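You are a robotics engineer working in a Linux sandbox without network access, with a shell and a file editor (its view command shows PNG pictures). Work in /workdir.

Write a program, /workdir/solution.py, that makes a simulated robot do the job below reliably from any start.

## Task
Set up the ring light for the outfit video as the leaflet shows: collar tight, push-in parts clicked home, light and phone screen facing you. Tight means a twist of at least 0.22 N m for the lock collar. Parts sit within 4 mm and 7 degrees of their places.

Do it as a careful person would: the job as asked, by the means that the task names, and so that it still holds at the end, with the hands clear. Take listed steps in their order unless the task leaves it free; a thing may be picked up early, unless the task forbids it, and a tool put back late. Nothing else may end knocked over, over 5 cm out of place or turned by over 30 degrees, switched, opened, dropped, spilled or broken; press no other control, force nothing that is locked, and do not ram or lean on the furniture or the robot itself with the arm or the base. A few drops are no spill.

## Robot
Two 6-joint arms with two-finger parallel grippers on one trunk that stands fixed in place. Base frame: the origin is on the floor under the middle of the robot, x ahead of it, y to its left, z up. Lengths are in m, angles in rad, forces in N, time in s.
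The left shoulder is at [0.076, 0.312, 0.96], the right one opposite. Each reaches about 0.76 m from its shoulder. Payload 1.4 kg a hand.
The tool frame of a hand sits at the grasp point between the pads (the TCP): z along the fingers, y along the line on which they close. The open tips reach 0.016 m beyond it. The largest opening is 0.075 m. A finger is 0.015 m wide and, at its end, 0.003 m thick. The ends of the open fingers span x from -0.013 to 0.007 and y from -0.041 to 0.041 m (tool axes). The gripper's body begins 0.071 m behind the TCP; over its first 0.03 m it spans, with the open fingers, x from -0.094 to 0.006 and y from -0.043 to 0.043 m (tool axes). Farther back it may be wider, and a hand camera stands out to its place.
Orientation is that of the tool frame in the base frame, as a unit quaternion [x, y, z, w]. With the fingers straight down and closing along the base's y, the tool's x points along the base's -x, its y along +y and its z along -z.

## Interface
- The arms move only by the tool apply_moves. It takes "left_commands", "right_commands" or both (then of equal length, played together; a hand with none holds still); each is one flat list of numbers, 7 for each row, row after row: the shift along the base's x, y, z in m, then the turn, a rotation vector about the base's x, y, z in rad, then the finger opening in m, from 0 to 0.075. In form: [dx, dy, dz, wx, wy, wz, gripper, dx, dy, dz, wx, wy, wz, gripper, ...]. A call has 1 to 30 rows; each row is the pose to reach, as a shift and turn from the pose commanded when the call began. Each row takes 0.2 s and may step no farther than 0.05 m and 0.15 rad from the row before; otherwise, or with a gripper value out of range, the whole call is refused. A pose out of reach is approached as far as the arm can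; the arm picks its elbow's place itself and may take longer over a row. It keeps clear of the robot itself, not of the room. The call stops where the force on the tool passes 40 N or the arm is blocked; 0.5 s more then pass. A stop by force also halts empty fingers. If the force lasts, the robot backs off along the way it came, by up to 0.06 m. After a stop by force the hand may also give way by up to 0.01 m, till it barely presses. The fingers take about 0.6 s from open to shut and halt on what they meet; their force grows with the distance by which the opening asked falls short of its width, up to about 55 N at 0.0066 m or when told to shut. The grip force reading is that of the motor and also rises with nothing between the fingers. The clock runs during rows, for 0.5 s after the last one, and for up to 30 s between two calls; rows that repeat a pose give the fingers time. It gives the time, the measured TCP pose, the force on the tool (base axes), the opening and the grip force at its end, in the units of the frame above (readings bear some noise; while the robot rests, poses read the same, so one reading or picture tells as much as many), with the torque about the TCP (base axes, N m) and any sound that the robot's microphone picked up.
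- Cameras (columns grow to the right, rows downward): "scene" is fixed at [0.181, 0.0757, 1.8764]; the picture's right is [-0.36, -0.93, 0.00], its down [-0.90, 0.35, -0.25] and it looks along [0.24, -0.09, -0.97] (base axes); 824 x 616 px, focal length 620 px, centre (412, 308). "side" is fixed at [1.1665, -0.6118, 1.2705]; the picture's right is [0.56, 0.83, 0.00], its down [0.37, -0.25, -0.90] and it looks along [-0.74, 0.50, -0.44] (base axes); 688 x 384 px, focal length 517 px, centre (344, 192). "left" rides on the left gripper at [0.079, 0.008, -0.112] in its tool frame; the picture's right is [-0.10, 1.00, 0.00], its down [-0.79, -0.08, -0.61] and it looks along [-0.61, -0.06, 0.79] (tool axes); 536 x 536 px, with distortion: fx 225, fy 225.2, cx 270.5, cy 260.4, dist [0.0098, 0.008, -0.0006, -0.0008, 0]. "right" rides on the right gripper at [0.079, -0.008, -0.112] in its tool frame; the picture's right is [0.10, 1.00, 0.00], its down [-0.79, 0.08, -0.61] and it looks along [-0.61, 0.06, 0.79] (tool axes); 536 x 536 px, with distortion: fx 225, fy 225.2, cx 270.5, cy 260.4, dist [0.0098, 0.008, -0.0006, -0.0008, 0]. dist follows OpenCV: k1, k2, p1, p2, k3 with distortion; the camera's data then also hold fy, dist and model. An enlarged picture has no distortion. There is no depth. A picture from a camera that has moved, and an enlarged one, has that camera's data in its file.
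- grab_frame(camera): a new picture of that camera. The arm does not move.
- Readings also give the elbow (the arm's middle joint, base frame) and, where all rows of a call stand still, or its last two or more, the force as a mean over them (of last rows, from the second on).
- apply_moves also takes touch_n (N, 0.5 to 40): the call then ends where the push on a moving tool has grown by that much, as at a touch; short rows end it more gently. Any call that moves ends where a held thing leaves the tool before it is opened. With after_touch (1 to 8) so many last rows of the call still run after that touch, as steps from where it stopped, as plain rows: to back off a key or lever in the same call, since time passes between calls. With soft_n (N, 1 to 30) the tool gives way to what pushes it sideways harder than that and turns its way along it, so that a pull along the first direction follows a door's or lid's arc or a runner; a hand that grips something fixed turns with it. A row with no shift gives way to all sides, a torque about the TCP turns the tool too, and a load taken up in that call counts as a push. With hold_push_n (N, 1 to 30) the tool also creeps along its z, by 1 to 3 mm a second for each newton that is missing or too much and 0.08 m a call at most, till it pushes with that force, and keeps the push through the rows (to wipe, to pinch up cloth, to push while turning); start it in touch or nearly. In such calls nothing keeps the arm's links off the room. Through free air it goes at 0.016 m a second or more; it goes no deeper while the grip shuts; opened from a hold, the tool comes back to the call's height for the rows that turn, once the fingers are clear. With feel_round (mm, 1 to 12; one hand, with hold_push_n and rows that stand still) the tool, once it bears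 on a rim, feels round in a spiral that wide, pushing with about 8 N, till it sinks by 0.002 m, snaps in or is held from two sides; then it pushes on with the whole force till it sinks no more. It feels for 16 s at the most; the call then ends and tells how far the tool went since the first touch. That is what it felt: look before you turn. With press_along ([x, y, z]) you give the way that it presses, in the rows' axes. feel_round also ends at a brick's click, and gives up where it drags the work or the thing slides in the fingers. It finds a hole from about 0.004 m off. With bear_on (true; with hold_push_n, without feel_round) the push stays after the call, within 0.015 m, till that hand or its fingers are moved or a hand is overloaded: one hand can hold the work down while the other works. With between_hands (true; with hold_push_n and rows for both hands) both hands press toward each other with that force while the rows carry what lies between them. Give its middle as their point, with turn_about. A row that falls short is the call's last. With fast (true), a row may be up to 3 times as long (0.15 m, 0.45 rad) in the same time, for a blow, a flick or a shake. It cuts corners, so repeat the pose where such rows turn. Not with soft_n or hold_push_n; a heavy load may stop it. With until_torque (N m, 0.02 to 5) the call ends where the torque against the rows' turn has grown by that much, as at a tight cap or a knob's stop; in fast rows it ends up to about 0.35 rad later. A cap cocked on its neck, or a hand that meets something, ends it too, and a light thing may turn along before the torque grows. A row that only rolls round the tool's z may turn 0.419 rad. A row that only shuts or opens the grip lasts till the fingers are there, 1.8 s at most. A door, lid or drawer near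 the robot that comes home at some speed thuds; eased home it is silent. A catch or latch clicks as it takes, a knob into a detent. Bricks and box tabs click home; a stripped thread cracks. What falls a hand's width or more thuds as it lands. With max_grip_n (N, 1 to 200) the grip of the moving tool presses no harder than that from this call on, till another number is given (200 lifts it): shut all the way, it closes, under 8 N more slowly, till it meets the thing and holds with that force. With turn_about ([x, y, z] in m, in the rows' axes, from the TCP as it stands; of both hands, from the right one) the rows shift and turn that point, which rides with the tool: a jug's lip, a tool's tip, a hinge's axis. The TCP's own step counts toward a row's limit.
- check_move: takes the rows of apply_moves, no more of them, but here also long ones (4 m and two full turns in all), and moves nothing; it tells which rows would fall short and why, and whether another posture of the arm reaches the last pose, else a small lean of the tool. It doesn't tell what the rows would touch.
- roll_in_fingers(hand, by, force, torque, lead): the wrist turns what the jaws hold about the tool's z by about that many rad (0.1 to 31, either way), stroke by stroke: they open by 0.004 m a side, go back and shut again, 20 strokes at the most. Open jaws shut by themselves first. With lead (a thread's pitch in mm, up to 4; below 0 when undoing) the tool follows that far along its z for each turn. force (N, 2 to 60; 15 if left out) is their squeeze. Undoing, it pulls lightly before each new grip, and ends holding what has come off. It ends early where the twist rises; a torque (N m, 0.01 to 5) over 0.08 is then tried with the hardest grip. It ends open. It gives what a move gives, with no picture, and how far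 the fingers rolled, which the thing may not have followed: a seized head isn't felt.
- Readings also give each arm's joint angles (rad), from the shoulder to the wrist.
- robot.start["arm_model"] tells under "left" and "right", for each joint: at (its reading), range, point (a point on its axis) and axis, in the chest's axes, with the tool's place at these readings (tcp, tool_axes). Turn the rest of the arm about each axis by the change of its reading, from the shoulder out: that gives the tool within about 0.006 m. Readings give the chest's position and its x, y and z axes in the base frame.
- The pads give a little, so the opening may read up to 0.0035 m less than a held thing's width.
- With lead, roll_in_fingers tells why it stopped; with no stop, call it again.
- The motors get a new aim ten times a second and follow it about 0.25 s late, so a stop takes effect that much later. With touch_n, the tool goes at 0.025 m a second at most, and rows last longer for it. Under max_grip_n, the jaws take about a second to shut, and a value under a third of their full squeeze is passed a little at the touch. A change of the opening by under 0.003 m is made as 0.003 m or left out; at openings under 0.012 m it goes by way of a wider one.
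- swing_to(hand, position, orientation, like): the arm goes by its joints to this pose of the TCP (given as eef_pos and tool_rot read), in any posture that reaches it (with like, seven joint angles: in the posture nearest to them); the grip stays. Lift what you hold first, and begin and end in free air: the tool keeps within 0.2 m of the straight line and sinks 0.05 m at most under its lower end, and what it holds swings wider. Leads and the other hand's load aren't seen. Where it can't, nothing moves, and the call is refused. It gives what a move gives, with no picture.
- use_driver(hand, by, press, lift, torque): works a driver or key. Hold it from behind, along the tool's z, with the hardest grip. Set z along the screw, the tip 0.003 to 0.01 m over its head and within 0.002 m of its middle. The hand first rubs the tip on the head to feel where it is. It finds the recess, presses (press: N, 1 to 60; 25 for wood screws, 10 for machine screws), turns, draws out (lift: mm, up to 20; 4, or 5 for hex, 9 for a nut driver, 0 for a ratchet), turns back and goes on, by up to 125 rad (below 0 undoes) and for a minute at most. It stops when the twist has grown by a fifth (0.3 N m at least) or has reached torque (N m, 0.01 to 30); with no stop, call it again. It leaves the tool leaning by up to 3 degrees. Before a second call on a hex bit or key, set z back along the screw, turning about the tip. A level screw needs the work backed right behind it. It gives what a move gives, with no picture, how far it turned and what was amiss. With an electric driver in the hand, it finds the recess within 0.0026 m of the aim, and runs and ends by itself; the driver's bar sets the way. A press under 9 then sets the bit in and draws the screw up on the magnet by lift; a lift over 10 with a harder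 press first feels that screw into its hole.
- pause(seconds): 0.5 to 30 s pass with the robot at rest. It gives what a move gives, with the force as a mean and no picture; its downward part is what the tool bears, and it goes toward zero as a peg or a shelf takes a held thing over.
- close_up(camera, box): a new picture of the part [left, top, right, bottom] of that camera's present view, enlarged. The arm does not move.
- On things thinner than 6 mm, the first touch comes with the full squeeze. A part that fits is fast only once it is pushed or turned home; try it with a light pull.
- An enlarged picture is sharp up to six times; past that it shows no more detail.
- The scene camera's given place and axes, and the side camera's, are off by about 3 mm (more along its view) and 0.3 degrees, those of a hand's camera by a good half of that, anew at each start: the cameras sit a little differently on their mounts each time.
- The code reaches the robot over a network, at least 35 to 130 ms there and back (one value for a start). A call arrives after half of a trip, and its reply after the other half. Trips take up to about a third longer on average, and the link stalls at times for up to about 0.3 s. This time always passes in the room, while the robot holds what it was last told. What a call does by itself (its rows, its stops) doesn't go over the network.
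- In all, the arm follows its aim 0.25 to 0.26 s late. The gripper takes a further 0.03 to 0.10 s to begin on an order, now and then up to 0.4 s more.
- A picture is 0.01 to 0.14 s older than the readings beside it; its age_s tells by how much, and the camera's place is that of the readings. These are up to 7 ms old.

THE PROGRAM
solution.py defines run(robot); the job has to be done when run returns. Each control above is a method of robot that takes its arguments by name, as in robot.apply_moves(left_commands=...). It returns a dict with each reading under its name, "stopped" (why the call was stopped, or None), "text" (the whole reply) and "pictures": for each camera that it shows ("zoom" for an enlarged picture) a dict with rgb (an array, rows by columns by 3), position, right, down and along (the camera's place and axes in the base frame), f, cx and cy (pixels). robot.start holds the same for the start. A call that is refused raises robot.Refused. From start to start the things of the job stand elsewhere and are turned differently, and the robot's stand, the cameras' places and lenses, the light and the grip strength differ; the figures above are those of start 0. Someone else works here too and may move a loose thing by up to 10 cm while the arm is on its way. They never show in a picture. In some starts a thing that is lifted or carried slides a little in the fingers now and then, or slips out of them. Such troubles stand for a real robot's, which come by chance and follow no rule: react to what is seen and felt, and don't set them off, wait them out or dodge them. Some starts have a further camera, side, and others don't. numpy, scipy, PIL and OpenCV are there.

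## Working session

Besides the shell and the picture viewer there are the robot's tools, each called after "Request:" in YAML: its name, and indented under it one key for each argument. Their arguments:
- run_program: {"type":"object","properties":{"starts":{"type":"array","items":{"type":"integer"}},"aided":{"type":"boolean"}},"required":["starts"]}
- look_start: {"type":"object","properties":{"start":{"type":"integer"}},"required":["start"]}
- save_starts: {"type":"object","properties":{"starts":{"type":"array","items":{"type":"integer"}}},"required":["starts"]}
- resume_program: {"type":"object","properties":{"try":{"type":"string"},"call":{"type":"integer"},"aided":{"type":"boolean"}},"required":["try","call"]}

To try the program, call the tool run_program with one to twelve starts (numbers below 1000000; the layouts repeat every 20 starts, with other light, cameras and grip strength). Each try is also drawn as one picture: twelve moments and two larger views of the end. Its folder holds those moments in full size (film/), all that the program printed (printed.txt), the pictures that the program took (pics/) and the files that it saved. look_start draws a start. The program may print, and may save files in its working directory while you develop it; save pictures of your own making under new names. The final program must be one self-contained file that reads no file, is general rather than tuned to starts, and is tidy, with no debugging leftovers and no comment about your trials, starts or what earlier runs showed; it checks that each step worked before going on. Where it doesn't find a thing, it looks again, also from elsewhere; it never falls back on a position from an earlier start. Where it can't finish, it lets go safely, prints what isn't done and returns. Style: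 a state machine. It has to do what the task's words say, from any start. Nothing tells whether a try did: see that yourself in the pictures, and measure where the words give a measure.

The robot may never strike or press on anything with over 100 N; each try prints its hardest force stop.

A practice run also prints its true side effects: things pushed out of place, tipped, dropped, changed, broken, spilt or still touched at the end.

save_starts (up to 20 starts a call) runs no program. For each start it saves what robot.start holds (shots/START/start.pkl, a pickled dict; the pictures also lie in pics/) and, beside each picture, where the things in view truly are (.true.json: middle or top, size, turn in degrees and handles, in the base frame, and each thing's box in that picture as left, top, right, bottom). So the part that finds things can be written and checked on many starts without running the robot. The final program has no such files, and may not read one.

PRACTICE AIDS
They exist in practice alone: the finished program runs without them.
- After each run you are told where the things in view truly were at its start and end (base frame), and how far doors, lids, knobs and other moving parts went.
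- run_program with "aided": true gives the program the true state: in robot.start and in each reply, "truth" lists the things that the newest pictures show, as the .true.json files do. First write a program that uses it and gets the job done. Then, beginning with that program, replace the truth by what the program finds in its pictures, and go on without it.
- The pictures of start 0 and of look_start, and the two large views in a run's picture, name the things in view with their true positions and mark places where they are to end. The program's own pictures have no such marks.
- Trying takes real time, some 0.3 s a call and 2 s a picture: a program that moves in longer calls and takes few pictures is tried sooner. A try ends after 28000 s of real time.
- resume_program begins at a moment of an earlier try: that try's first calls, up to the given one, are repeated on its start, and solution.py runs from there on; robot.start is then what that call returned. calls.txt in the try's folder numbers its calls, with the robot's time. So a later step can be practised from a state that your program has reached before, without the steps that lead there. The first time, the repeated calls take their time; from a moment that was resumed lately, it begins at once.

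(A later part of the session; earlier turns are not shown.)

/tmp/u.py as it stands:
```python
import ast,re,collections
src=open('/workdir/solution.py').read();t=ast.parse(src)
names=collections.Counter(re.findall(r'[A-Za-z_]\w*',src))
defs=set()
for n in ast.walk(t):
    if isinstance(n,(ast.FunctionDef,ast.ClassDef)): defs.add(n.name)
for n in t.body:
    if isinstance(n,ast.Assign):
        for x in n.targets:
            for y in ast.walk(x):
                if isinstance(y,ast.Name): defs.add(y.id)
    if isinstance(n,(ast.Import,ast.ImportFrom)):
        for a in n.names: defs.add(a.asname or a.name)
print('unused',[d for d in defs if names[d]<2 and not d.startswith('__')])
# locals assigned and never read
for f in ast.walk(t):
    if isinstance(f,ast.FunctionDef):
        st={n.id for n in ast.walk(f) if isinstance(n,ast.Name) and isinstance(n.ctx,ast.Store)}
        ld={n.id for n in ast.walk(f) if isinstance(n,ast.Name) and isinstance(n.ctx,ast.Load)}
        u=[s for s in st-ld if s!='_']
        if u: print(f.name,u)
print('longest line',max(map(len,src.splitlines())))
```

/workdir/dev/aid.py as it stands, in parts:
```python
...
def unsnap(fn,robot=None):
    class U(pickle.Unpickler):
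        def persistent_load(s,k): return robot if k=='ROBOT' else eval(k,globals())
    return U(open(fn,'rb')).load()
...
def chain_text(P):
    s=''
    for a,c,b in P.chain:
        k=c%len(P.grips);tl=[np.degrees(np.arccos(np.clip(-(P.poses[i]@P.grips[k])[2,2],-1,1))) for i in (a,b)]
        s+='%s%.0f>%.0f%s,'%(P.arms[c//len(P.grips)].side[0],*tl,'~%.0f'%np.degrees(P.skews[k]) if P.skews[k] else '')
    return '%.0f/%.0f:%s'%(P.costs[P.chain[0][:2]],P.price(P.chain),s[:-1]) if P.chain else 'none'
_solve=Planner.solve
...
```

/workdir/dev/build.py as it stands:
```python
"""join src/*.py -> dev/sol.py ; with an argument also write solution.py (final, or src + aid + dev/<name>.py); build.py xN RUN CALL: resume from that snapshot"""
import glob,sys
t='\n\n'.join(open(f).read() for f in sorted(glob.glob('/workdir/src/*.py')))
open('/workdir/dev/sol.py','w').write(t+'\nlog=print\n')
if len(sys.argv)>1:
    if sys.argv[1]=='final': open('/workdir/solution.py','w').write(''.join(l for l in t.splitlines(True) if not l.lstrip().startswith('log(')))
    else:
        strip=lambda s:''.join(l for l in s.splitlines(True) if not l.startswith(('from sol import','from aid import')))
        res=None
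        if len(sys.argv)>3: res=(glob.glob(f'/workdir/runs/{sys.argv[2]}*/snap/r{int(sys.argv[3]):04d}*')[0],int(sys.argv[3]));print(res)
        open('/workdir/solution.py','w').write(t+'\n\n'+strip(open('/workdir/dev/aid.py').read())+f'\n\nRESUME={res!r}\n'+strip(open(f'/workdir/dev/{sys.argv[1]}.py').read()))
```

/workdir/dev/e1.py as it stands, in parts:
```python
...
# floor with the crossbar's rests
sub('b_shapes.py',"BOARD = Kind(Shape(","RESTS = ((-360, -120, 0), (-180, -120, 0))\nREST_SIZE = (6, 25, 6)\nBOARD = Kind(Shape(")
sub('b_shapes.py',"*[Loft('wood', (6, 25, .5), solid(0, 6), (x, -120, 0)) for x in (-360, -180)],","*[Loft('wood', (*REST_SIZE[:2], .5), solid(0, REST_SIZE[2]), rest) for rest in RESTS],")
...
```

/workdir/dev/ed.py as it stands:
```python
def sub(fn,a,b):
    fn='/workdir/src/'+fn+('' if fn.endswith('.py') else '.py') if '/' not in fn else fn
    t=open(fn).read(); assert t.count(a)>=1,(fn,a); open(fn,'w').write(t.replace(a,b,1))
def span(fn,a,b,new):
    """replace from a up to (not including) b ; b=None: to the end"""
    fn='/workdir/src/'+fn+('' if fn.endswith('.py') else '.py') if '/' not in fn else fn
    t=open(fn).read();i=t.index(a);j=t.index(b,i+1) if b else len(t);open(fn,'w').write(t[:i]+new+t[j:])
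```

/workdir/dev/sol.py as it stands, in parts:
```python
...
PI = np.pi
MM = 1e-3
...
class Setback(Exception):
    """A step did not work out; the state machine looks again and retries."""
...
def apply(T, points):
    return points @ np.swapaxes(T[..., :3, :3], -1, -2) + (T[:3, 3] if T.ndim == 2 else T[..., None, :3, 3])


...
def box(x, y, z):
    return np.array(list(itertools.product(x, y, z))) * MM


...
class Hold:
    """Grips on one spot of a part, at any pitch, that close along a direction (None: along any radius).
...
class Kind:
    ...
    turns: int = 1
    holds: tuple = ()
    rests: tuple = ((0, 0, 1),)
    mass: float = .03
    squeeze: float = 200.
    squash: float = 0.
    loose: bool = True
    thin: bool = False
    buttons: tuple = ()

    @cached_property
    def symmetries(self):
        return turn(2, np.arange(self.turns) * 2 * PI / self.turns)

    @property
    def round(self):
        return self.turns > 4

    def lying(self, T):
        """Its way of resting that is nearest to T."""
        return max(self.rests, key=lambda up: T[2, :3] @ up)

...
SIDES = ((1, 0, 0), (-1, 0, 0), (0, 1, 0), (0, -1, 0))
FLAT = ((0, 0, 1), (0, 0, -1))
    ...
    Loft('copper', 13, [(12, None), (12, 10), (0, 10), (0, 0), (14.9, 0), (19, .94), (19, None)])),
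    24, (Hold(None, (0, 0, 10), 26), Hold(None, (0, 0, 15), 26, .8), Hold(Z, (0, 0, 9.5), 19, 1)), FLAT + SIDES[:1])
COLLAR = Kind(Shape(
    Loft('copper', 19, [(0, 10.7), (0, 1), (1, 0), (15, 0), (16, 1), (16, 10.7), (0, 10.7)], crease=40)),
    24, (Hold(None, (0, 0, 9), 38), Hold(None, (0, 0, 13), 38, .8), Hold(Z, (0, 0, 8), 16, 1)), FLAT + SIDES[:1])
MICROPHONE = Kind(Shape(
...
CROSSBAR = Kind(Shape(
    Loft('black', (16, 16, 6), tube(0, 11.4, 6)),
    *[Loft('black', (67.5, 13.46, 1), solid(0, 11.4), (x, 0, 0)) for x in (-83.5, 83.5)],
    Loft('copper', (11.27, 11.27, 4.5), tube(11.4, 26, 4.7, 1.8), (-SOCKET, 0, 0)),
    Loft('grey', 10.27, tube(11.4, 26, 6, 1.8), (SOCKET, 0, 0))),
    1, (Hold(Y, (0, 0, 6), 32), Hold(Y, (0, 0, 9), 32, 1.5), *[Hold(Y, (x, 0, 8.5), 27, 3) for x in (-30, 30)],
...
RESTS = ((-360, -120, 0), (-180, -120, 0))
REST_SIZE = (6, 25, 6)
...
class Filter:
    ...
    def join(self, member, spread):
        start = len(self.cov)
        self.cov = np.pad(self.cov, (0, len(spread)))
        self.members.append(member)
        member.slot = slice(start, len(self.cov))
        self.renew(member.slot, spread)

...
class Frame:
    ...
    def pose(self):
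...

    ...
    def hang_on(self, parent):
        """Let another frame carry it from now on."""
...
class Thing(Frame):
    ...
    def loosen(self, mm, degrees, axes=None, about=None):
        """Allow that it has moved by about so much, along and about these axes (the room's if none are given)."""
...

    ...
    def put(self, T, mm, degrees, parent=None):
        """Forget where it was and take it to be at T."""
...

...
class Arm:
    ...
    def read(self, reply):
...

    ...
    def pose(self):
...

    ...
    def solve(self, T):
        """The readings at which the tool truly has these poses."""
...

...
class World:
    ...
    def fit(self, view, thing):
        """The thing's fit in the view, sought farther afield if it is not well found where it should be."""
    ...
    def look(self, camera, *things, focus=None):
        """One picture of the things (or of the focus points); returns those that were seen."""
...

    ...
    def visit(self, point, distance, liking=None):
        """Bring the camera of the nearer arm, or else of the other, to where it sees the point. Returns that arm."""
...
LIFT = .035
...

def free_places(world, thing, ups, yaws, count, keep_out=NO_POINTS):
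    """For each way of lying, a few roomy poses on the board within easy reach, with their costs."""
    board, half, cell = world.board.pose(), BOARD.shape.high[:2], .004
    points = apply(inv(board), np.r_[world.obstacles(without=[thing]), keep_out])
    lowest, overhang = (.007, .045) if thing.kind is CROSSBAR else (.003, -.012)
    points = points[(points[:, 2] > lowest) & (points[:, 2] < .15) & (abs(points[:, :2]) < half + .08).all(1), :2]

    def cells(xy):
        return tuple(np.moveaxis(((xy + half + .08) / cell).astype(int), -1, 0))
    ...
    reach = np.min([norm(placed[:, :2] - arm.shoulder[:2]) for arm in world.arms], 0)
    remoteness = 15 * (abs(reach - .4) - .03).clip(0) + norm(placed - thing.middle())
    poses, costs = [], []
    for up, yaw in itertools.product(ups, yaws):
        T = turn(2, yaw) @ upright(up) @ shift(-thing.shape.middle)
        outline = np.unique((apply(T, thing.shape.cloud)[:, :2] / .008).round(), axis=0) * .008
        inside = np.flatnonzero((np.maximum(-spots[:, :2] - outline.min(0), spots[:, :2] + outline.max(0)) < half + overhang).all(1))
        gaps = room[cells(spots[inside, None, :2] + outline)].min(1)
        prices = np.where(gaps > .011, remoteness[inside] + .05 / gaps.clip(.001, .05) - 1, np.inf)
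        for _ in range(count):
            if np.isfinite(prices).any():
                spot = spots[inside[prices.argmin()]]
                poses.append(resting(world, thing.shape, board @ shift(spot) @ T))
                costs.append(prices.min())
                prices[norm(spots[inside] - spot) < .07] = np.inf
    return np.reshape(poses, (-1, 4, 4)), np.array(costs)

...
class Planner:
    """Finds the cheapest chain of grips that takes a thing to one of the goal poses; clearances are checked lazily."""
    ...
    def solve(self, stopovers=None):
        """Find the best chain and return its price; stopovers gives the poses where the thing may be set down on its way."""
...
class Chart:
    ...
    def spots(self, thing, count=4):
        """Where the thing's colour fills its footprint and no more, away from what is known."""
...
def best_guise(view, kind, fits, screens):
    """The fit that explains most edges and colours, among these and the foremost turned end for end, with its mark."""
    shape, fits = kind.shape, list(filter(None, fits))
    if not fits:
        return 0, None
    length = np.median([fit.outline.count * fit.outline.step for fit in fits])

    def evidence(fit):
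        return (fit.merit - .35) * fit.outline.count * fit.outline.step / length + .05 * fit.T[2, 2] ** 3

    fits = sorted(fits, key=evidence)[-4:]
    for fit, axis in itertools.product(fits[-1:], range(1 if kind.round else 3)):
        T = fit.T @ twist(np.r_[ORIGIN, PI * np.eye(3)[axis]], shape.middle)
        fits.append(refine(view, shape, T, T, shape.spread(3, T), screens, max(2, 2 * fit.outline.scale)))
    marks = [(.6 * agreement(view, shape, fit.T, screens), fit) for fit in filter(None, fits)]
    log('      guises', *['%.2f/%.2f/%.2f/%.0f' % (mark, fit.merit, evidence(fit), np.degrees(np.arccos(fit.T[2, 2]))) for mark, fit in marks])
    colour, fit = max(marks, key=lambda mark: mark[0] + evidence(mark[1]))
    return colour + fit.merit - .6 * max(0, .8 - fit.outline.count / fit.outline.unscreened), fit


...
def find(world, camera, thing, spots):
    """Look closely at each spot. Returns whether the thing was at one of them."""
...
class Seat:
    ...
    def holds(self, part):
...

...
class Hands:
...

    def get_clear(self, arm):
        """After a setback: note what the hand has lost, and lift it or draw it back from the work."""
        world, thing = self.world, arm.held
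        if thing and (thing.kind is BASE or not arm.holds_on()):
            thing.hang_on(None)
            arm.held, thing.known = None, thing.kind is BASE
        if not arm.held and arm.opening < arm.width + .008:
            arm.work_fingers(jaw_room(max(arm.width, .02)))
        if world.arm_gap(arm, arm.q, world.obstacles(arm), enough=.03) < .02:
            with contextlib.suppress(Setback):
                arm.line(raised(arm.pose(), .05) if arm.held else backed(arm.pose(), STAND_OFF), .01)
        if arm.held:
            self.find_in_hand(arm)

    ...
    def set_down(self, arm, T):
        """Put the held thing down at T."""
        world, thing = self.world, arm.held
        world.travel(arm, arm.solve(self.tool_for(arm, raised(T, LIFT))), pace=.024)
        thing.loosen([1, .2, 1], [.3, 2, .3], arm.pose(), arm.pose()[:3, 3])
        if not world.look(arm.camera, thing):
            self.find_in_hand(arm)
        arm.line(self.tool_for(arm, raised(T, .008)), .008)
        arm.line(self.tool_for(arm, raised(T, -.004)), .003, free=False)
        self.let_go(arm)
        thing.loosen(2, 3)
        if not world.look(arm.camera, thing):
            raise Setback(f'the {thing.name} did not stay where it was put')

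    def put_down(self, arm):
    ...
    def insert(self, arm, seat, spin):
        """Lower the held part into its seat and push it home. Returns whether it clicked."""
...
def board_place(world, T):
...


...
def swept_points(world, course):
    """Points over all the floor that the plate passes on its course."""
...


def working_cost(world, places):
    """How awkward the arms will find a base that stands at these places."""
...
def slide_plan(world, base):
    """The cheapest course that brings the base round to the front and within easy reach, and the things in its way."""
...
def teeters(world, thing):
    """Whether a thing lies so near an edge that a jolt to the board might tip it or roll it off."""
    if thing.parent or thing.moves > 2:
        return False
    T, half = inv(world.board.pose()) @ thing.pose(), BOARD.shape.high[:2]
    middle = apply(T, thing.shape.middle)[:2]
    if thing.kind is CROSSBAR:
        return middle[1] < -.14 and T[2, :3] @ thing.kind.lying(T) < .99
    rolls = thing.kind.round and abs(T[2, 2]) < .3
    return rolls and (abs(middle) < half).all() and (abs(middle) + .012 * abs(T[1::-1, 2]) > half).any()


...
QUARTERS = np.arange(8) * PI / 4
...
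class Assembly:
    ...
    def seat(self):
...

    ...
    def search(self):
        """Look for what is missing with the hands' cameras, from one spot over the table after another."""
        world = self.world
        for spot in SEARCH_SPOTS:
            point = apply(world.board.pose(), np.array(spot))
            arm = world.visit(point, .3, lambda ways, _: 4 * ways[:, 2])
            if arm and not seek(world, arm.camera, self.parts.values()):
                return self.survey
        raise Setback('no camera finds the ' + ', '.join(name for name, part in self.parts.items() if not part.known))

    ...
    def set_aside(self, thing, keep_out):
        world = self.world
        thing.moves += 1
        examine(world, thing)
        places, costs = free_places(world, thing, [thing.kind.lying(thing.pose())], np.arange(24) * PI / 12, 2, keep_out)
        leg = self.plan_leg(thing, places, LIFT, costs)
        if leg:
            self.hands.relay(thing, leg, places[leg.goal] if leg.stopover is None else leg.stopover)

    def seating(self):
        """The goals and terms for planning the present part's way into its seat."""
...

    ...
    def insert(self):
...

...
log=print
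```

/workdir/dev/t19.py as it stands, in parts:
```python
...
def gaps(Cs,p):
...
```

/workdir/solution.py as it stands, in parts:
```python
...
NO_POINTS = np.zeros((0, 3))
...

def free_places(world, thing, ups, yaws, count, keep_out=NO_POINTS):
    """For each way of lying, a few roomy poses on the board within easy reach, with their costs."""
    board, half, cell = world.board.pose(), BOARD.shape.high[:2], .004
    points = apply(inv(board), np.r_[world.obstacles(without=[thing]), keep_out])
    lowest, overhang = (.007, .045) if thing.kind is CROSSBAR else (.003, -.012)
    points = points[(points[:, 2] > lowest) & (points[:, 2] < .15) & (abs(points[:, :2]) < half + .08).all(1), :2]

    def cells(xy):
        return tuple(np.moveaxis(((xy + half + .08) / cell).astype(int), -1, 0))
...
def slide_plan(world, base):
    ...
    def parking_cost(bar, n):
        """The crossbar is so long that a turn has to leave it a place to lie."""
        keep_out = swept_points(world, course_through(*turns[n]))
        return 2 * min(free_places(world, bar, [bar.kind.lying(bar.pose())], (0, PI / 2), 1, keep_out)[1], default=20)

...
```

View /tmp/p.png

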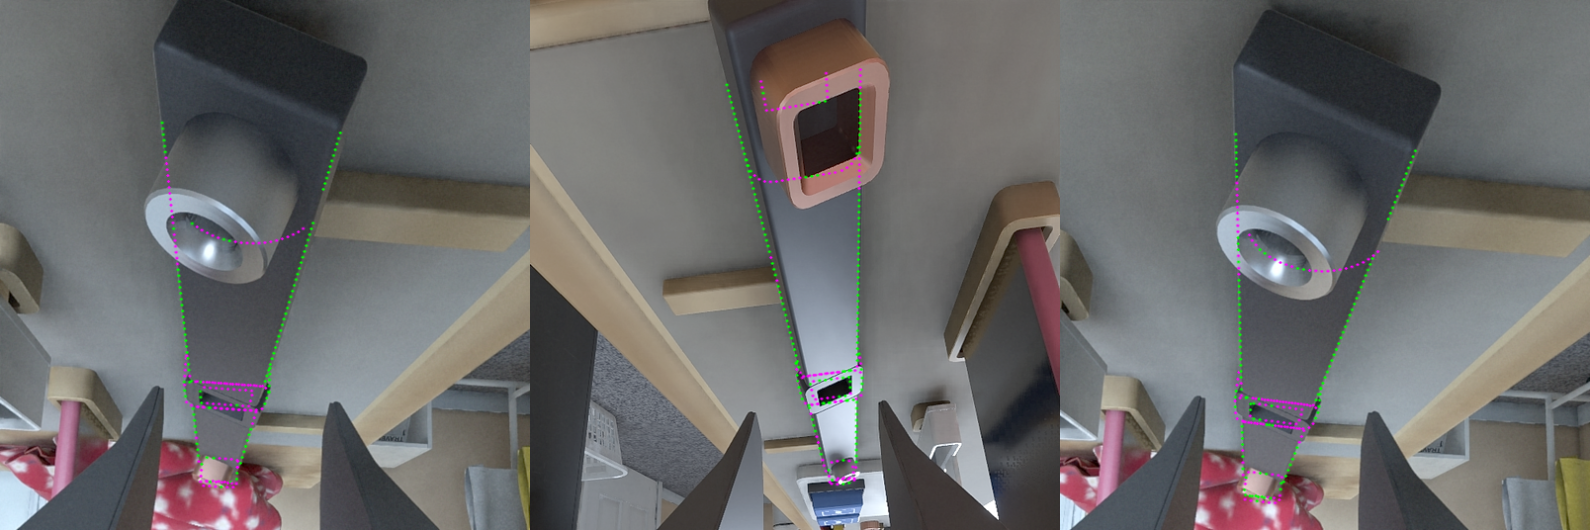

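```bash
cd /workdir/dev; cp -r ../src /tmp/src_051; cp ../solution.py /tmp/solution_051.py; cat > /tmp/e5.py <<'E'
from ed import *
sub('f_plan','''def free_places(world''','''def keels_over(spots, T, outline):
    """For a crossbar that is turned by T and put at each of these spots, whether a rest would bear only one of its edges."""
    axes = np.c_[T[:2, 0], [-T[1, 0], T[0, 0]]]
    tops = (np.array(RESTS)[:, None] * MM + box(REST_SIZE[0] * np.array([-1, 1]), np.linspace(-1, 1, 13) * REST_SIZE[1], (0,)))
    local = (tops[..., :2] - spots[:, None, None, :2]) @ axes
    under = (abs(local) < abs(outline @ axes).max(0) + .004).all(-1)
    across = np.where(under, local[..., 1], 0)
    return (under.any(-1) & ((across.min(-1) > -.009) | (across.max(-1) < .009))).any(-1)


def free_places(world''')
sub('f_plan','''        prices = np.where(gaps > .011,''','''        if thing.kind is CROSSBAR:
            gaps[keels_over(spots[inside], T, outline)] = 0
        prices = np.where(gaps > .011,''')
sub('h_work','''        thing.loosen(2, 3)
        if not world.look(arm.camera, thing):
            raise Setback(f'the {thing.name} did not stay''','''        thing.loosen(2, 3)
        thing.examined &= thing.kind is not CROSSBAR
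        if not world.look(arm.camera, thing):
            raise Setback(f'the {thing.name} did not stay''')
sub('b_shapes','''    def lying(self, T):''','''    def may_lie(self, T):
        """A part that looks much the same from both ends is taken to have its top upward."""
        return T[2, 2] > -.3 or not self.ends_alike

    def lying(self, T):''')
sub('b_shapes','''    buttons: tuple = ()
''','''    buttons: tuple = ()
    ends_alike: bool = False
''')
sub('b_shapes','''Hold(Z, (0, 0, 9.5), 19, 1)), FLAT + SIDES[:1])''','''Hold(Z, (0, 0, 9.5), 19, 1)), FLAT[:1] + SIDES[:1],
    ends_alike=True)''')
sub('b_shapes','''Hold(Z, (0, 0, 8), 16, 1)), FLAT + SIDES[:1])''','''Hold(Z, (0, 0, 8), 16, 1)), FLAT[:1] + SIDES[:1],
    ends_alike=True)''')
sub('g_find','''kind.shape, list(filter(None, fits))''','''kind.shape, [fit for fit in fits if fit and kind.may_lie(fit.T)]''')
sub('g_find','''fit) for fit in filter(None, fits)]
    log(''','''fit) for fit in fits if fit and kind.may_lie(fit.T)]
    log(''')
sub('h_work','''    def get_clear(self, arm):''','''    def find_in_seat(self, thing, seat):
        """Look whether a lost part has dropped into its seat or beside it. Returns whether it is there."""
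        world, middle = self.world, apply(seat.pose(), thing.shape.middle)
        arm = world.visit(middle, .16 + thing.shape.radius / 2, lambda ways, _: 3 * (ways[:, 2] + .75) ** 2)
        if not arm:
            return False
        world.look(arm.camera, seat.host)
        thing.put(seat.pose(), 3, 3)
        if find(world, arm.camera, thing, [middle]) and seat.holds(thing):
            thing.hang_on(seat.host)
        return thing.known

    def get_clear(self, arm):''')
sub('k_job','''from one spot over the table after another."""
        world = self.world
''','''in its seat and from one spot over the table after another."""
        world, part = self.world, self.part
        if self.leg and part and not part.known and self.seat.host.known and self.hands.find_in_seat(part, self.seat):
            self.clicked, self.presses = False, 0
            return self.survey
''')
sub('k_job',"hands' cameras, in its seat","hands' cameras: in its seat,")
E
./py /tmp/e5.py; python build.py; sed -n 55,72p ../src/c_world.py
cat > /tmp/e6.py <<'E'
import aid
from aid import *
import sol,glob,re
from multiprocessing import Pool
K=sol.keels_over
def one(fn):
    out=[]
    for new in (0,1):
        sol.keels_over=K if new else (lambda s,T,o:np.zeros(len(s),bool))
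        A,st=unsnap(fn);w=A.world;t=A.parts['crossbar'];t0=time.time()
        aid.Planner.solve=aid._solve
        try:
            if st=='fetch':
                P=Planner(w,t,*A.seating());P.solve(lambda:free_places(w,t,t.kind.rests,QUARTERS,3))
                s=chain_text(P)
                if len(P.chain)>1:
                    T=P.poses[P.chain[0][2]];s+=str((board_place(w,T)*[1e3,1e3,57.3]).round())
            else:
                c,h=slide_plan(w,A.base);s='%.1f %s '%(working_cost(w,c[-1:])[0],[x.name[:4] for x in h])
                if t in h or teeters(w,t):
                    places,costs=free_places(w,t,[t.kind.lying(t.pose())],np.arange(24)*PI/12,2,swept_points(w,c))
                    P=Planner(w,t,places,LIFT,costs);P.solve(lambda:free_places(w,t,t.kind.rests,QUARTERS,3))
                    s+='n%d '%len(places)+chain_text(P)+str((board_place(w,P.poses[P.chain[0][2]])*[1e3,1e3,57.3]).round())
        except Setback as e: s=str(e)
        out.append(s)
    if out[0]!=out[1]: return fn.split('/')[-3][-8:]+' '+st+'\n    '+'\n    '.join(out)
F=[]
for d in sorted(glob.glob('/workdir/runs/04[67]_*')):
    F+=sorted(glob.glob(d+'/snap/r*place_base*'))[:1]
    for n in re.findall(r'#(\d+) STATE fetch crossbar',open(d+'/log.txt').read())[:1]: F+=glob.glob(f'{d}/snap/r{int(n):04d}_fetch.pkl')
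print(len(F))
with Pool(4) as p:
    for r in p.imap(one,F):
        if r: print(r,flush=True)
E
time timeout 300 ./py /tmp/e6.py
```

```text
    def __init__(self, state, parent, local, spread):
        self.state, self.parent, self.local = state, parent, local
        state.join(self, spread)

    def pose(self):
        return self.parent.pose() @ self.local if self.parent else self.local

    def twists(self):
        return adjoint(self.pose())

    def correct(self, step):
        self.local = self.local @ twist(step)

    def hang_on(self, parent):
        """Let another frame carry it from now on."""
        T = self.pose()
        change = np.eye(len(self.state.cov))
        change[self.slot] = adjoint(inv(T)) @ self.state.rows(self, parent, ORIGIN)
48
_start82 place_base
    0.8 ['cros'] n6 2/7:l12>0[-270. -140.  -15.]
    0.8 ['cros'] n8 2/19:r14>10[320. 100. -15.]
_start83 fetch
    1/17:l2>0,r25>25[-290. -140.   -0.]
    1/18:l2>0,r30>30[-290. -130.   -0.]
_start87 place_base
    3.8 [] n18 1/3:l19>15[-300. -120.  150.]
    3.8 [] n12 0/4:l11>0[-300. -140.  165.]
_start89 place_base
    11.0 ['cros'] n38 4/7:l21>0[-290. -140.  165.]
    11.0 ['cros'] n36 4/7:l21>0[-290. -140.  165.]
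_start90 place_base
    0.4 ['cros', 'knob'] n28 2/5:l3>0[-320. -140. -165.]
    0.4 ['cros', 'knob'] n22 2/6:l3>0[-300. -140.  -15.]
_start91 fetch
    5/28:r5>5,r5>5[290.  20.  90.]
    3/19:l0>0,l25>25[-280. -110.  180.]
start101 place_base
    0.0 [] n28 3/7:l15>5[-310. -120.  150.]
    0.0 [] n26 3/8:l15>5[-310. -140.  165.]
start104 place_base
    0.0 ['cros'] n18 1/5:l1>0[-310. -140. -165.]
    0.0 ['cros'] n14 1/6:l1>0[-290. -130.  180.]
start104 fetch
    1/16:l6>0,r35>35[-270. -100.    0.]
    1/16:l6>0,r35>35[-270. -110.    0.]
start109 place_base
    10.9 ['cros'] n40 2/5:l8>0[-300. -140.  165.]
    10.9 ['cros'] n38 2/5:l8>0[-300. -140.  165.]
start111 fetch
    3/19:l1>0,l30>30[-280.  -90.  180.]
    3/19:l1>0,l30>30[-280. -110.  180.]
start114 place_base
    1.9 ['cros'] n14 2/6:l13>10[-300. -120.  150.]
    1.9 ['cros'] n10 4/10:l7>0[-420.  -40.  105.]
start115 fetch
    3/17:r15>0,r0>0[-100. -140.  180.]
    3/17:r15>0,r0>0[-100. -130.  180.]
start118 place_base
    0.0 ['cros', 'wind', 'micr'] n22 5/8:l2>0[-320. -140.   15.]
    0.0 ['cros', 'wind', 'micr'] n20 5/9:l2>0[-290. -140.  -15.]
start119 fetch
    3/22:l7>5,l45>45[-120.  -30.   45.]
    3/23:l7>5,l55>55[-160.  -90.   45.]
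real	0m47.074s
user	1m31.730s
sys	0m0.984s
```

```bash
cd /workdir/dev; cat > /tmp/e5.py <<'E'
from ed import *
sub('f_plan','def keels_over(spots, T, outline):','def keels_over(spots, T):')
sub('f_plan','keels_over(spots[inside], T, outline)','keels_over(spots[inside], T)')
sub('f_plan','abs(outline @ axes).max(0) + .004','abs(apply(T, CROSSBAR.shape.vertices)[:, :2] @ axes).max(0) + MM')
sub('f_plan','tops = (np.array(RESTS)[:, None] * MM + box(REST_SIZE[0] * np.array([-1, 1]), np.linspace(-1, 1, 13) * REST_SIZE[1], (0,)))','tops = np.array(RESTS)[:, None] * MM + box((-REST_SIZE[0], REST_SIZE[0]), np.linspace(-1, 1, 21) * REST_SIZE[1], (0,))')
sub('f_plan','(across.min(-1) > -.009) | (across.max(-1) < .009)','(across.min(-1) > -.007) | (across.max(-1) < .007)')
E
./py /tmp/e5.py; python build.py; sed -i 's/lambda s,T,o:/lambda s,T:/' /tmp/e6.py; nproc; time timeout 300 ./py /tmp/e6.py
```

```text
2
48
_start82 place_base
    0.8 ['cros'] n6 2/7:l12>0[-270. -140.  -15.]
    0.8 ['cros'] n8 2/19:r14>10[320. 100. -15.]
_start83 fetch
    1/17:l2>0,r25>25[-290. -140.   -0.]
    1/18:l2>0,r30>30[-290. -130.   -0.]
_start87 place_base
    3.8 [] n18 1/3:l19>15[-300. -120.  150.]
    3.8 [] n12 0/4:l11>0[-300. -140.  165.]
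_start89 place_base
    11.0 ['cros'] n38 4/7:l21>0[-290. -140.  165.]
    11.0 ['cros'] n36 4/7:l21>0[-290. -140.  165.]
_start90 place_base
    0.4 ['cros', 'knob'] n28 2/5:l3>0[-320. -140. -165.]
    0.4 ['cros', 'knob'] n26 2/6:l3>0[-300. -140.  -15.]
_start91 fetch
    5/28:r5>5,r5>5[290.  20.  90.]
    3/19:l0>0,l25>25[-280. -110.  180.]
start101 place_base
    0.0 [] n28 3/7:l15>5[-310. -120.  150.]
    0.0 [] n26 3/8:l15>5[-310. -140.  165.]
start104 place_base
    0.0 ['cros'] n18 1/5:l1>0[-310. -140. -165.]
    0.0 ['cros'] n14 1/6:l1>0[-280. -140.  -15.]
start104 fetch
    1/16:l6>0,r35>35[-270. -100.    0.]
    1/16:l6>0,r35>35[-270. -110.    0.]
start109 place_base
    10.9 ['cros'] n40 2/5:l8>0[-300. -140.  165.]
    10.9 ['cros'] n38 2/5:l8>0[-300. -140.  165.]
start111 fetch
    3/19:l1>0,l30>30[-280.  -90.  180.]
    3/19:l1>0,l30>30[-280. -110.  180.]
start114 place_base
    1.9 ['cros'] n14 2/6:l13>10[-300. -120.  150.]
    1.9 ['cros'] n10 4/10:l7>0[-410.  -50.  105.]
start115 fetch
    3/17:r15>0,r0>0[-100. -140.  180.]
    3/17:r15>0,r0>0[-100. -130.  180.]
start118 place_base
    0.0 ['cros', 'wind', 'micr'] n22 5/8:l2>0[-320. -140.   15.]
    0.0 ['cros', 'wind', 'micr'] n20 5/9:l2>0[-310. -110.   15.]
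start119 fetch
    3/22:l7>5,l45>45[-120.  -30.   45.]
    3/22:l7>5,l45>45[-110.  -30.   45.]
real	0m46.706s
user	1m31.133s
sys	0m1.004s
```

```bash
cd /workdir/dev; sed -i 's/for new in (0,1):/for new in (1,2):/; s/np.arange(24)\*PI\/12,2,swept/np.arange(24*new)*PI\/12\/new,2,swept/; s/^    for n in re.findall.*$//; s/Pool(4)/Pool(2)/; s/out.append(s)/out.append(s+" %.1fs"%(time.time()-t0) if "n" in s[-60:] and ":" in s else s)/' /tmp/e6.py; time timeout 300 ./py /tmp/e6.py
```

```text
24
_start82 place_base
    0.8 ['cros'] n8 2/19:r14>10[320. 100. -15.] 4.3s
    0.8 ['cros'] n14 2/19:r14>10[320. 100. -15.] 4.1s
_start87 place_base
    3.8 [] n12 0/4:l11>0[-300. -140.  165.] 1.2s
    3.8 [] n30 0/3:l11>0[-300. -130.  158.] 1.1s
_start89 place_base
    11.0 ['cros'] n36 4/7:l21>0[-290. -140.  165.] 2.3s
    11.0 ['cros'] n72 4/7:l21>0[-290. -130.  158.] 2.6s
_start90 place_base
    0.4 ['cros', 'knob'] n26 2/6:l3>0[-300. -140.  -15.] 1.2s
    0.4 ['cros', 'knob'] n52 2/6:l3>0[-290. -130.  -23.] 1.7s
start101 place_base
    0.0 [] n26 3/8:l15>5[-310. -140.  165.] 2.8s
    0.0 [] n54 3/7:l15>5[-300. -130.  158.] 2.7s
start104 place_base
    0.0 ['cros'] n14 1/6:l1>0[-280. -140.  -15.] 1.3s
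    0.0 ['cros'] n30 1/6:l1>0[-280. -140.  -15.] 1.7s
start109 place_base
    10.9 ['cros'] n38 2/5:l8>0[-300. -140.  165.] 1.4s
    10.9 ['cros'] n74 2/5:l8>0[-290. -130.  158.] 1.6s
start114 place_base
    1.9 ['cros'] n10 4/10:l7>0[-410.  -50.  105.] 1.1s
    1.9 ['cros'] n20 2/6:l7>0[-290. -130.  158.] 1.8s
start118 place_base
    0.0 ['cros', 'wind', 'micr'] n20 5/9:l2>0[-310. -110.   15.] 2.0s
    0.0 ['cros', 'wind', 'micr'] n42 5/9:l2>0[-310. -130.    8.] 2.2s
real	0m21.219s
user	0m38.787s
sys	0m0.740s
```

```bash
cd /workdir/dev; cat > /tmp/e5.py <<'E'
from ed import *
sub('f_plan','@ axes).max(0) + MM)','@ axes).max(0))')
sub('k_job','''        places, costs = free_places(world, thing, [thing.kind.lying(thing.pose())], np.arange(24) * PI / 12, 2, keep_out)
''','''        yaws = np.linspace(0, 2 * PI, 48 if thing.kind is CROSSBAR else 24, endpoint=False)
        places, costs = free_places(world, thing, [thing.kind.lying(thing.pose())], yaws, 2, keep_out)
''')
E
./py /tmp/e5.py; python build.py; sed -i 's/for new in (1,2):/for new in (2,):/; s/if out\[0\]!=out\[1\]:/if ":" in out[0]:/' /tmp/e6.py; timeout 300 ./py /tmp/e6.py | paste - -
cat > /tmp/e7.py <<'E'
import sys;sys.path.insert(0,'/tmp')
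import aid
from aid import *
import sol,glob,re
from multiprocessing import Pool
def one(a):
    d,name=a;out=''
    for n in re.findall(r'#(\d+) STATE fetch '+name,open(d+'/log.txt').read())[:1]:
        A,st=unsnap(f'{d}/snap/r{int(n):04d}_fetch.pkl');w=A.world;t=A.parts[name]
        P=Planner(w,t,*A.seating());aid._solve(P,lambda:free_places(w,t,t.kind.rests,QUARTERS,3))
        out='%s %s up%.2f %s'%(d[-3:],name,t.pose()[2,2],chain_text(P))
    return out
with Pool(2) as p: print(*p.map(one,[(d,n) for d in sorted(glob.glob('/workdir/runs/04[67]_*')) for n in ('knob','collar')]),sep=' | ')
E
timeout 200 ./py /tmp/e7.py
```

```text
24	_start82 place_base
    0.8 ['cros'] n14 2/19:r14>10[320. 100. -15.] 4.7s	_start87 place_base
    3.8 [] n30 0/3:l11>0[-300. -130.  158.] 1.6s	_start89 place_base
    11.0 ['cros'] n72 4/7:l21>0[-290. -130.  158.] 2.5s	_start90 place_base
    0.4 ['cros', 'knob'] n52 2/6:l3>0[-290. -130.  -23.] 1.6s	start101 place_base
    0.0 [] n54 3/7:l15>5[-300. -130.  158.] 2.8s	start104 place_base
    0.0 ['cros'] n30 1/6:l1>0[-270. -140.  -15.] 1.6s	start109 place_base
    10.9 ['cros'] n74 2/5:l8>0[-290. -130.  158.] 1.6s	start114 place_base
    1.9 ['cros'] n20 2/6:l7>0[-290. -130.  158.] 1.8s	start118 place_base
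    0.0 ['cros', 'wind', 'micr'] n42 5/9:l2>0[-310. -130.    8.] 2.2s	
t80 knob up1.00 1/3:r1>0 | t80 collar up1.00 2/3:r17>17 | t82 knob up0.74 1/6:r20>36 | t82 collar up0.94 1/2:r14>15 | t83 knob up1.00 1/3:r32>32 | t83 collar up1.00 1/2:r4>4 | t86 knob up1.00 2/4:r17>17 | t86 collar up1.00 2/3:r1>0 | t87 knob up1.00 2/4:r1>2 | t87 collar up1.00 3/4:r28>28 | t88 knob up1.00 12/13:r4>5 | t88 collar up1.00 2/3:r19>19 | t89 knob up1.00 1/5:r16>15 | t89 collar up1.00 2/3:r12>12 | t90 knob up1.00 1/3:r0>0 | t90 collar up1.00 2/3:r3>3 | t91 knob up1.00 2/4:r38>38 | t91 collar up1.00 2/2:r18>18 | t93 knob up1.00 2/4:r14>15 | t93 collar up1.00 2/2:r8>8 | t96 knob up1.00 1/2:r1>0 | t96 collar up1.00 2/2:r10>10 | t97 knob up1.00 1/3:r8>8 | t97 collar up0.92 3/5:r46>70 | 100 knob up1.00 1/3:r1>0 | 100 collar up1.00 2/3:r16>16 | 101 knob up1.00 1/3:r1>0 | 101 collar up1.00 2/2:r21>20 | 104 knob up1.00 9/11:r16>15 | 104 collar up1.00 2/3:r1>1 | 105 knob up1.00 1/4:r16>17 | 105 collar up1.00 2/3:r20>20 | 108 knob up1.00 3/8:r7>7 | 108 collar up1.00 2/2:r1>2 | 109 knob up1.00 1/3:r5>5 | 109 collar up1.00 1/2:r9>9 | 111 knob up1.00 2/4:r38>39 | 111 collar up1.00 2/2:r20>20 | 112 knob up1.00 1/2:r0>1 | 112 collar up1.00 1/2:r18>18 | 114 knob up1.00 2/4:r17>18 | 114 collar up1.00 2/3:r16>17 | 115 knob up1.00 1/4:r17>17 | 115 collar up0.97 2/3:r6>20 | 118 knob up0.04 2/16:r2>0,r30>60 | 118 collar up1.00 2/2:r10>10 | 119 knob up1.00 1/4:r2>2 | 119 collar up1.00 2/3:r16>16
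```

```bash
cd /workdir/dev; cat > /tmp/e8.py <<'E'
import aid
from aid import *
import sol,glob
K=sol.keels_over
for fn in sorted(glob.glob('/workdir/runs/04[67]_start82/snap/r*place_base*'))[:1]:
  for new in (0,1):
    sol.keels_over=K if new else (lambda s,T:np.zeros(len(s),bool))
    A,st=unsnap(fn);w=A.world;t=A.parts['crossbar'];c,h=slide_plan(w,A.base)
    print((c[::8]*[1e3,1e3,57.3]).round().tolist(),t.kind.lying(t.pose()),board_place(w,t.pose()))
    sol.keels_over=K
    places,costs=free_places(w,t,[t.kind.lying(t.pose())],np.arange(48)*PI/24,2,swept_points(w,c))
    P=Planner(w,t,places,LIFT,costs);aid._solve(P,lambda:free_places(w,t,t.kind.rests,QUARTERS,3));print(chain_text(P),[(board_place(w,P.poses[b])*[1e3,1e3,57.3]).round() for a,k,b in P.chain])
E
./py /tmp/e8.py
```

```text
[[-12.0, 49.0, 177.0], [42.0, -26.0, 177.0], [35.0, -31.0, 150.0], [24.0, -19.0, 118.0], [20.0, -3.0, 87.0], [26.0, 12.0, 55.0], [38.0, 22.0, 24.0], [48.0, 2.0, 0.0]] (0, 0, 1) [-0.05 -0.16  2.92]
2/7:l12>0 [array([-270., -140.,  -15.])]
[[-12.0, 49.0, 177.0], [-1.0, -35.0, 177.0], [-17.0, -30.0, 146.0], [-27.0, -17.0, 114.0], [-30.0, -1.0, 83.0], [-23.0, 14.0, 51.0], [-10.0, 23.0, 20.0], [12.0, -6.0, 0.0]] (0, 0, 1) [-0.05 -0.16  2.92]
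2/19:r14>10 [array([320., 100., -15.])]
```

```bash
cd /workdir/dev; cat > /tmp/e5.py <<'E'
from ed import *
sub('f_plan','count, keep_out=NO_POINTS):','count, keep_out=NO_POINTS, steady=True):')
sub('f_plan','''        if thing.kind is CROSSBAR:
            gaps[keels''','''        if steady and thing.kind is CROSSBAR:
            gaps[keels''')
sub('i_slide','(0, PI / 2), 1, keep_out)[1]','(0, PI / 2), 1, keep_out, steady=False)[1]')
E
./py /tmp/e5.py; python build.py final; python /tmp/u.py; python -m py_compile ../solution.py && echo ok; timeout 300 ./py /tmp/e6.py | paste - -; diff /tmp/solution_051.py ../solution.py; grep -n "examined" ../src/c_world.py
```

```text
unused []
longest line 141
ok
24	_start82 place_base
    0.8 ['cros'] n10 2/7:l12>0[-270. -140.  -15.] 3.1s	_start87 place_base
    3.8 [] n30 0/3:l11>0[-300. -130.  158.] 1.6s	_start89 place_base
    11.0 ['cros'] n72 4/7:l21>0[-290. -130.  158.] 2.7s	_start90 place_base
    0.4 ['cros', 'knob'] n52 2/6:l3>0[-290. -130.  -23.] 1.7s	start101 place_base
    0.0 [] n54 3/7:l15>5[-300. -130.  158.] 3.1s	start104 place_base
    0.0 ['cros'] n30 1/6:l1>0[-270. -140.  -15.] 1.8s	start109 place_base
    10.9 ['cros'] n74 2/5:l8>0[-290. -130.  158.] 1.8s	start114 place_base
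    1.9 ['cros'] n20 2/6:l7>0[-290. -130.  158.] 2.0s	start118 place_base
    0.0 ['cros', 'wind', 'micr'] n42 5/9:l2>0[-310. -130.    8.] 2.5s	
417a418
>     ends_alike: bool = False
426a428,431
>     def may_lie(self, T):
>         """A part that looks much the same from both ends is taken to have its top upward."""
>         return T[2, 2] > -.3 or not self.ends_alike
> 
491c496,497
<     24, (Hold(None, (0, 0, 10), 26), Hold(None, (0, 0, 15), 26, .8), Hold(Z, (0, 0, 9.5), 19, 1)), FLAT + SIDES[:1])
---
>     24, (Hold(None, (0, 0, 10), 26), Hold(None, (0, 0, 15), 26, .8), Hold(Z, (0, 0, 9.5), 19, 1)), FLAT[:1] + SIDES[:1],
>     ends_alike=True)
494c500,501
<     24, (Hold(None, (0, 0, 9), 38), Hold(None, (0, 0, 13), 38, .8), Hold(Z, (0, 0, 8), 16, 1)), FLAT + SIDES[:1])
---
>     24, (Hold(None, (0, 0, 9), 38), Hold(None, (0, 0, 13), 38, .8), Hold(Z, (0, 0, 8), 16, 1)), FLAT[:1] + SIDES[:1],
>     ends_alike=True)
1401c1408,1418
< def free_places(world, thing, ups, yaws, count, keep_out=NO_POINTS):
---
> def keels_over(spots, T):
>     """For a crossbar that is turned by T and put at each of these spots, whether a rest would bear only one of its edges."""
>     axes = np.c_[T[:2, 0], [-T[1, 0], T[0, 0]]]
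>     tops = np.array(RESTS)[:, None] * MM + box((-REST_SIZE[0], REST_SIZE[0]), np.linspace(-1, 1, 21) * REST_SIZE[1], (0,))
>     local = (tops[..., :2] - spots[:, None, None, :2]) @ axes
>     under = (abs(local) < abs(apply(T, CROSSBAR.shape.vertices)[:, :2] @ axes).max(0)).all(-1)
>     across = np.where(under, local[..., 1], 0)
>     return (under.any(-1) & ((across.min(-1) > -.007) | (across.max(-1) < .007))).any(-1)
> 
> 
> def free_places(world, thing, ups, yaws, count, keep_out=NO_POINTS, steady=True):
1423a1441,1442
>         if steady and thing.kind is CROSSBAR:
>             gaps[keels_over(spots[inside], T)] = 0
1718c1737
<     shape, fits = kind.shape, list(filter(None, fits))
---
>     shape, fits = kind.shape, [fit for fit in fits if fit and kind.may_lie(fit.T)]
1730c1749
<     marks = [(.6 * agreement(view, shape, fit.T, screens), fit) for fit in filter(None, fits)]
---
>     marks = [(.6 * agreement(view, shape, fit.T, screens), fit) for fit in fits if fit and kind.may_lie(fit.T)]
2019a2039,2050
>     def find_in_seat(self, thing, seat):
>         """Look whether a lost part has dropped into its seat or beside it. Returns whether it is there."""
>         world, middle = self.world, apply(seat.pose(), thing.shape.middle)
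>         arm = world.visit(middle, .16 + thing.shape.radius / 2, lambda ways, _: 3 * (ways[:, 2] + .75) ** 2)
>         if not arm:
>             return False
>         world.look(arm.camera, seat.host)
>         thing.put(seat.pose(), 3, 3)
>         if find(world, arm.camera, thing, [middle]) and seat.holds(thing):
>             thing.hang_on(seat.host)
>         return thing.known
> 
2066a2098
>         thing.examined &= thing.kind is not CROSSBAR
2337c2369
<         return 2 * min(free_places(world, bar, [bar.kind.lying(bar.pose())], (0, PI / 2), 1, keep_out)[1], default=20)
---
>         return 2 * min(free_places(world, bar, [bar.kind.lying(bar.pose())], (0, PI / 2), 1, keep_out, steady=False)[1], default=20)
2640,2641c2672,2676
<         """Look for what is missing with the hands' cameras, from one spot over the table after another."""
<         world = self.world
---
>         """Look for what is missing with the hands' cameras: in its seat, and from one spot over the table after another."""
>         world, part = self.world, self.part
>         if self.leg and part and not part.known and self.seat.host.known and self.hands.find_in_seat(part, self.seat):
>             self.clicked, self.presses = False, 0
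>             return self.survey
2700c2735,2736
<         places, costs = free_places(world, thing, [thing.kind.lying(thing.pose())], np.arange(24) * PI / 12, 2, keep_out)
---
>         yaws = np.linspace(0, 2 * PI, 48 if thing.kind is CROSSBAR else 24, endpoint=False)
>         places, costs = free_places(world, thing, [thing.kind.lying(thing.pose())], yaws, 2, keep_out)
78:    known = examined = lingers = False
```

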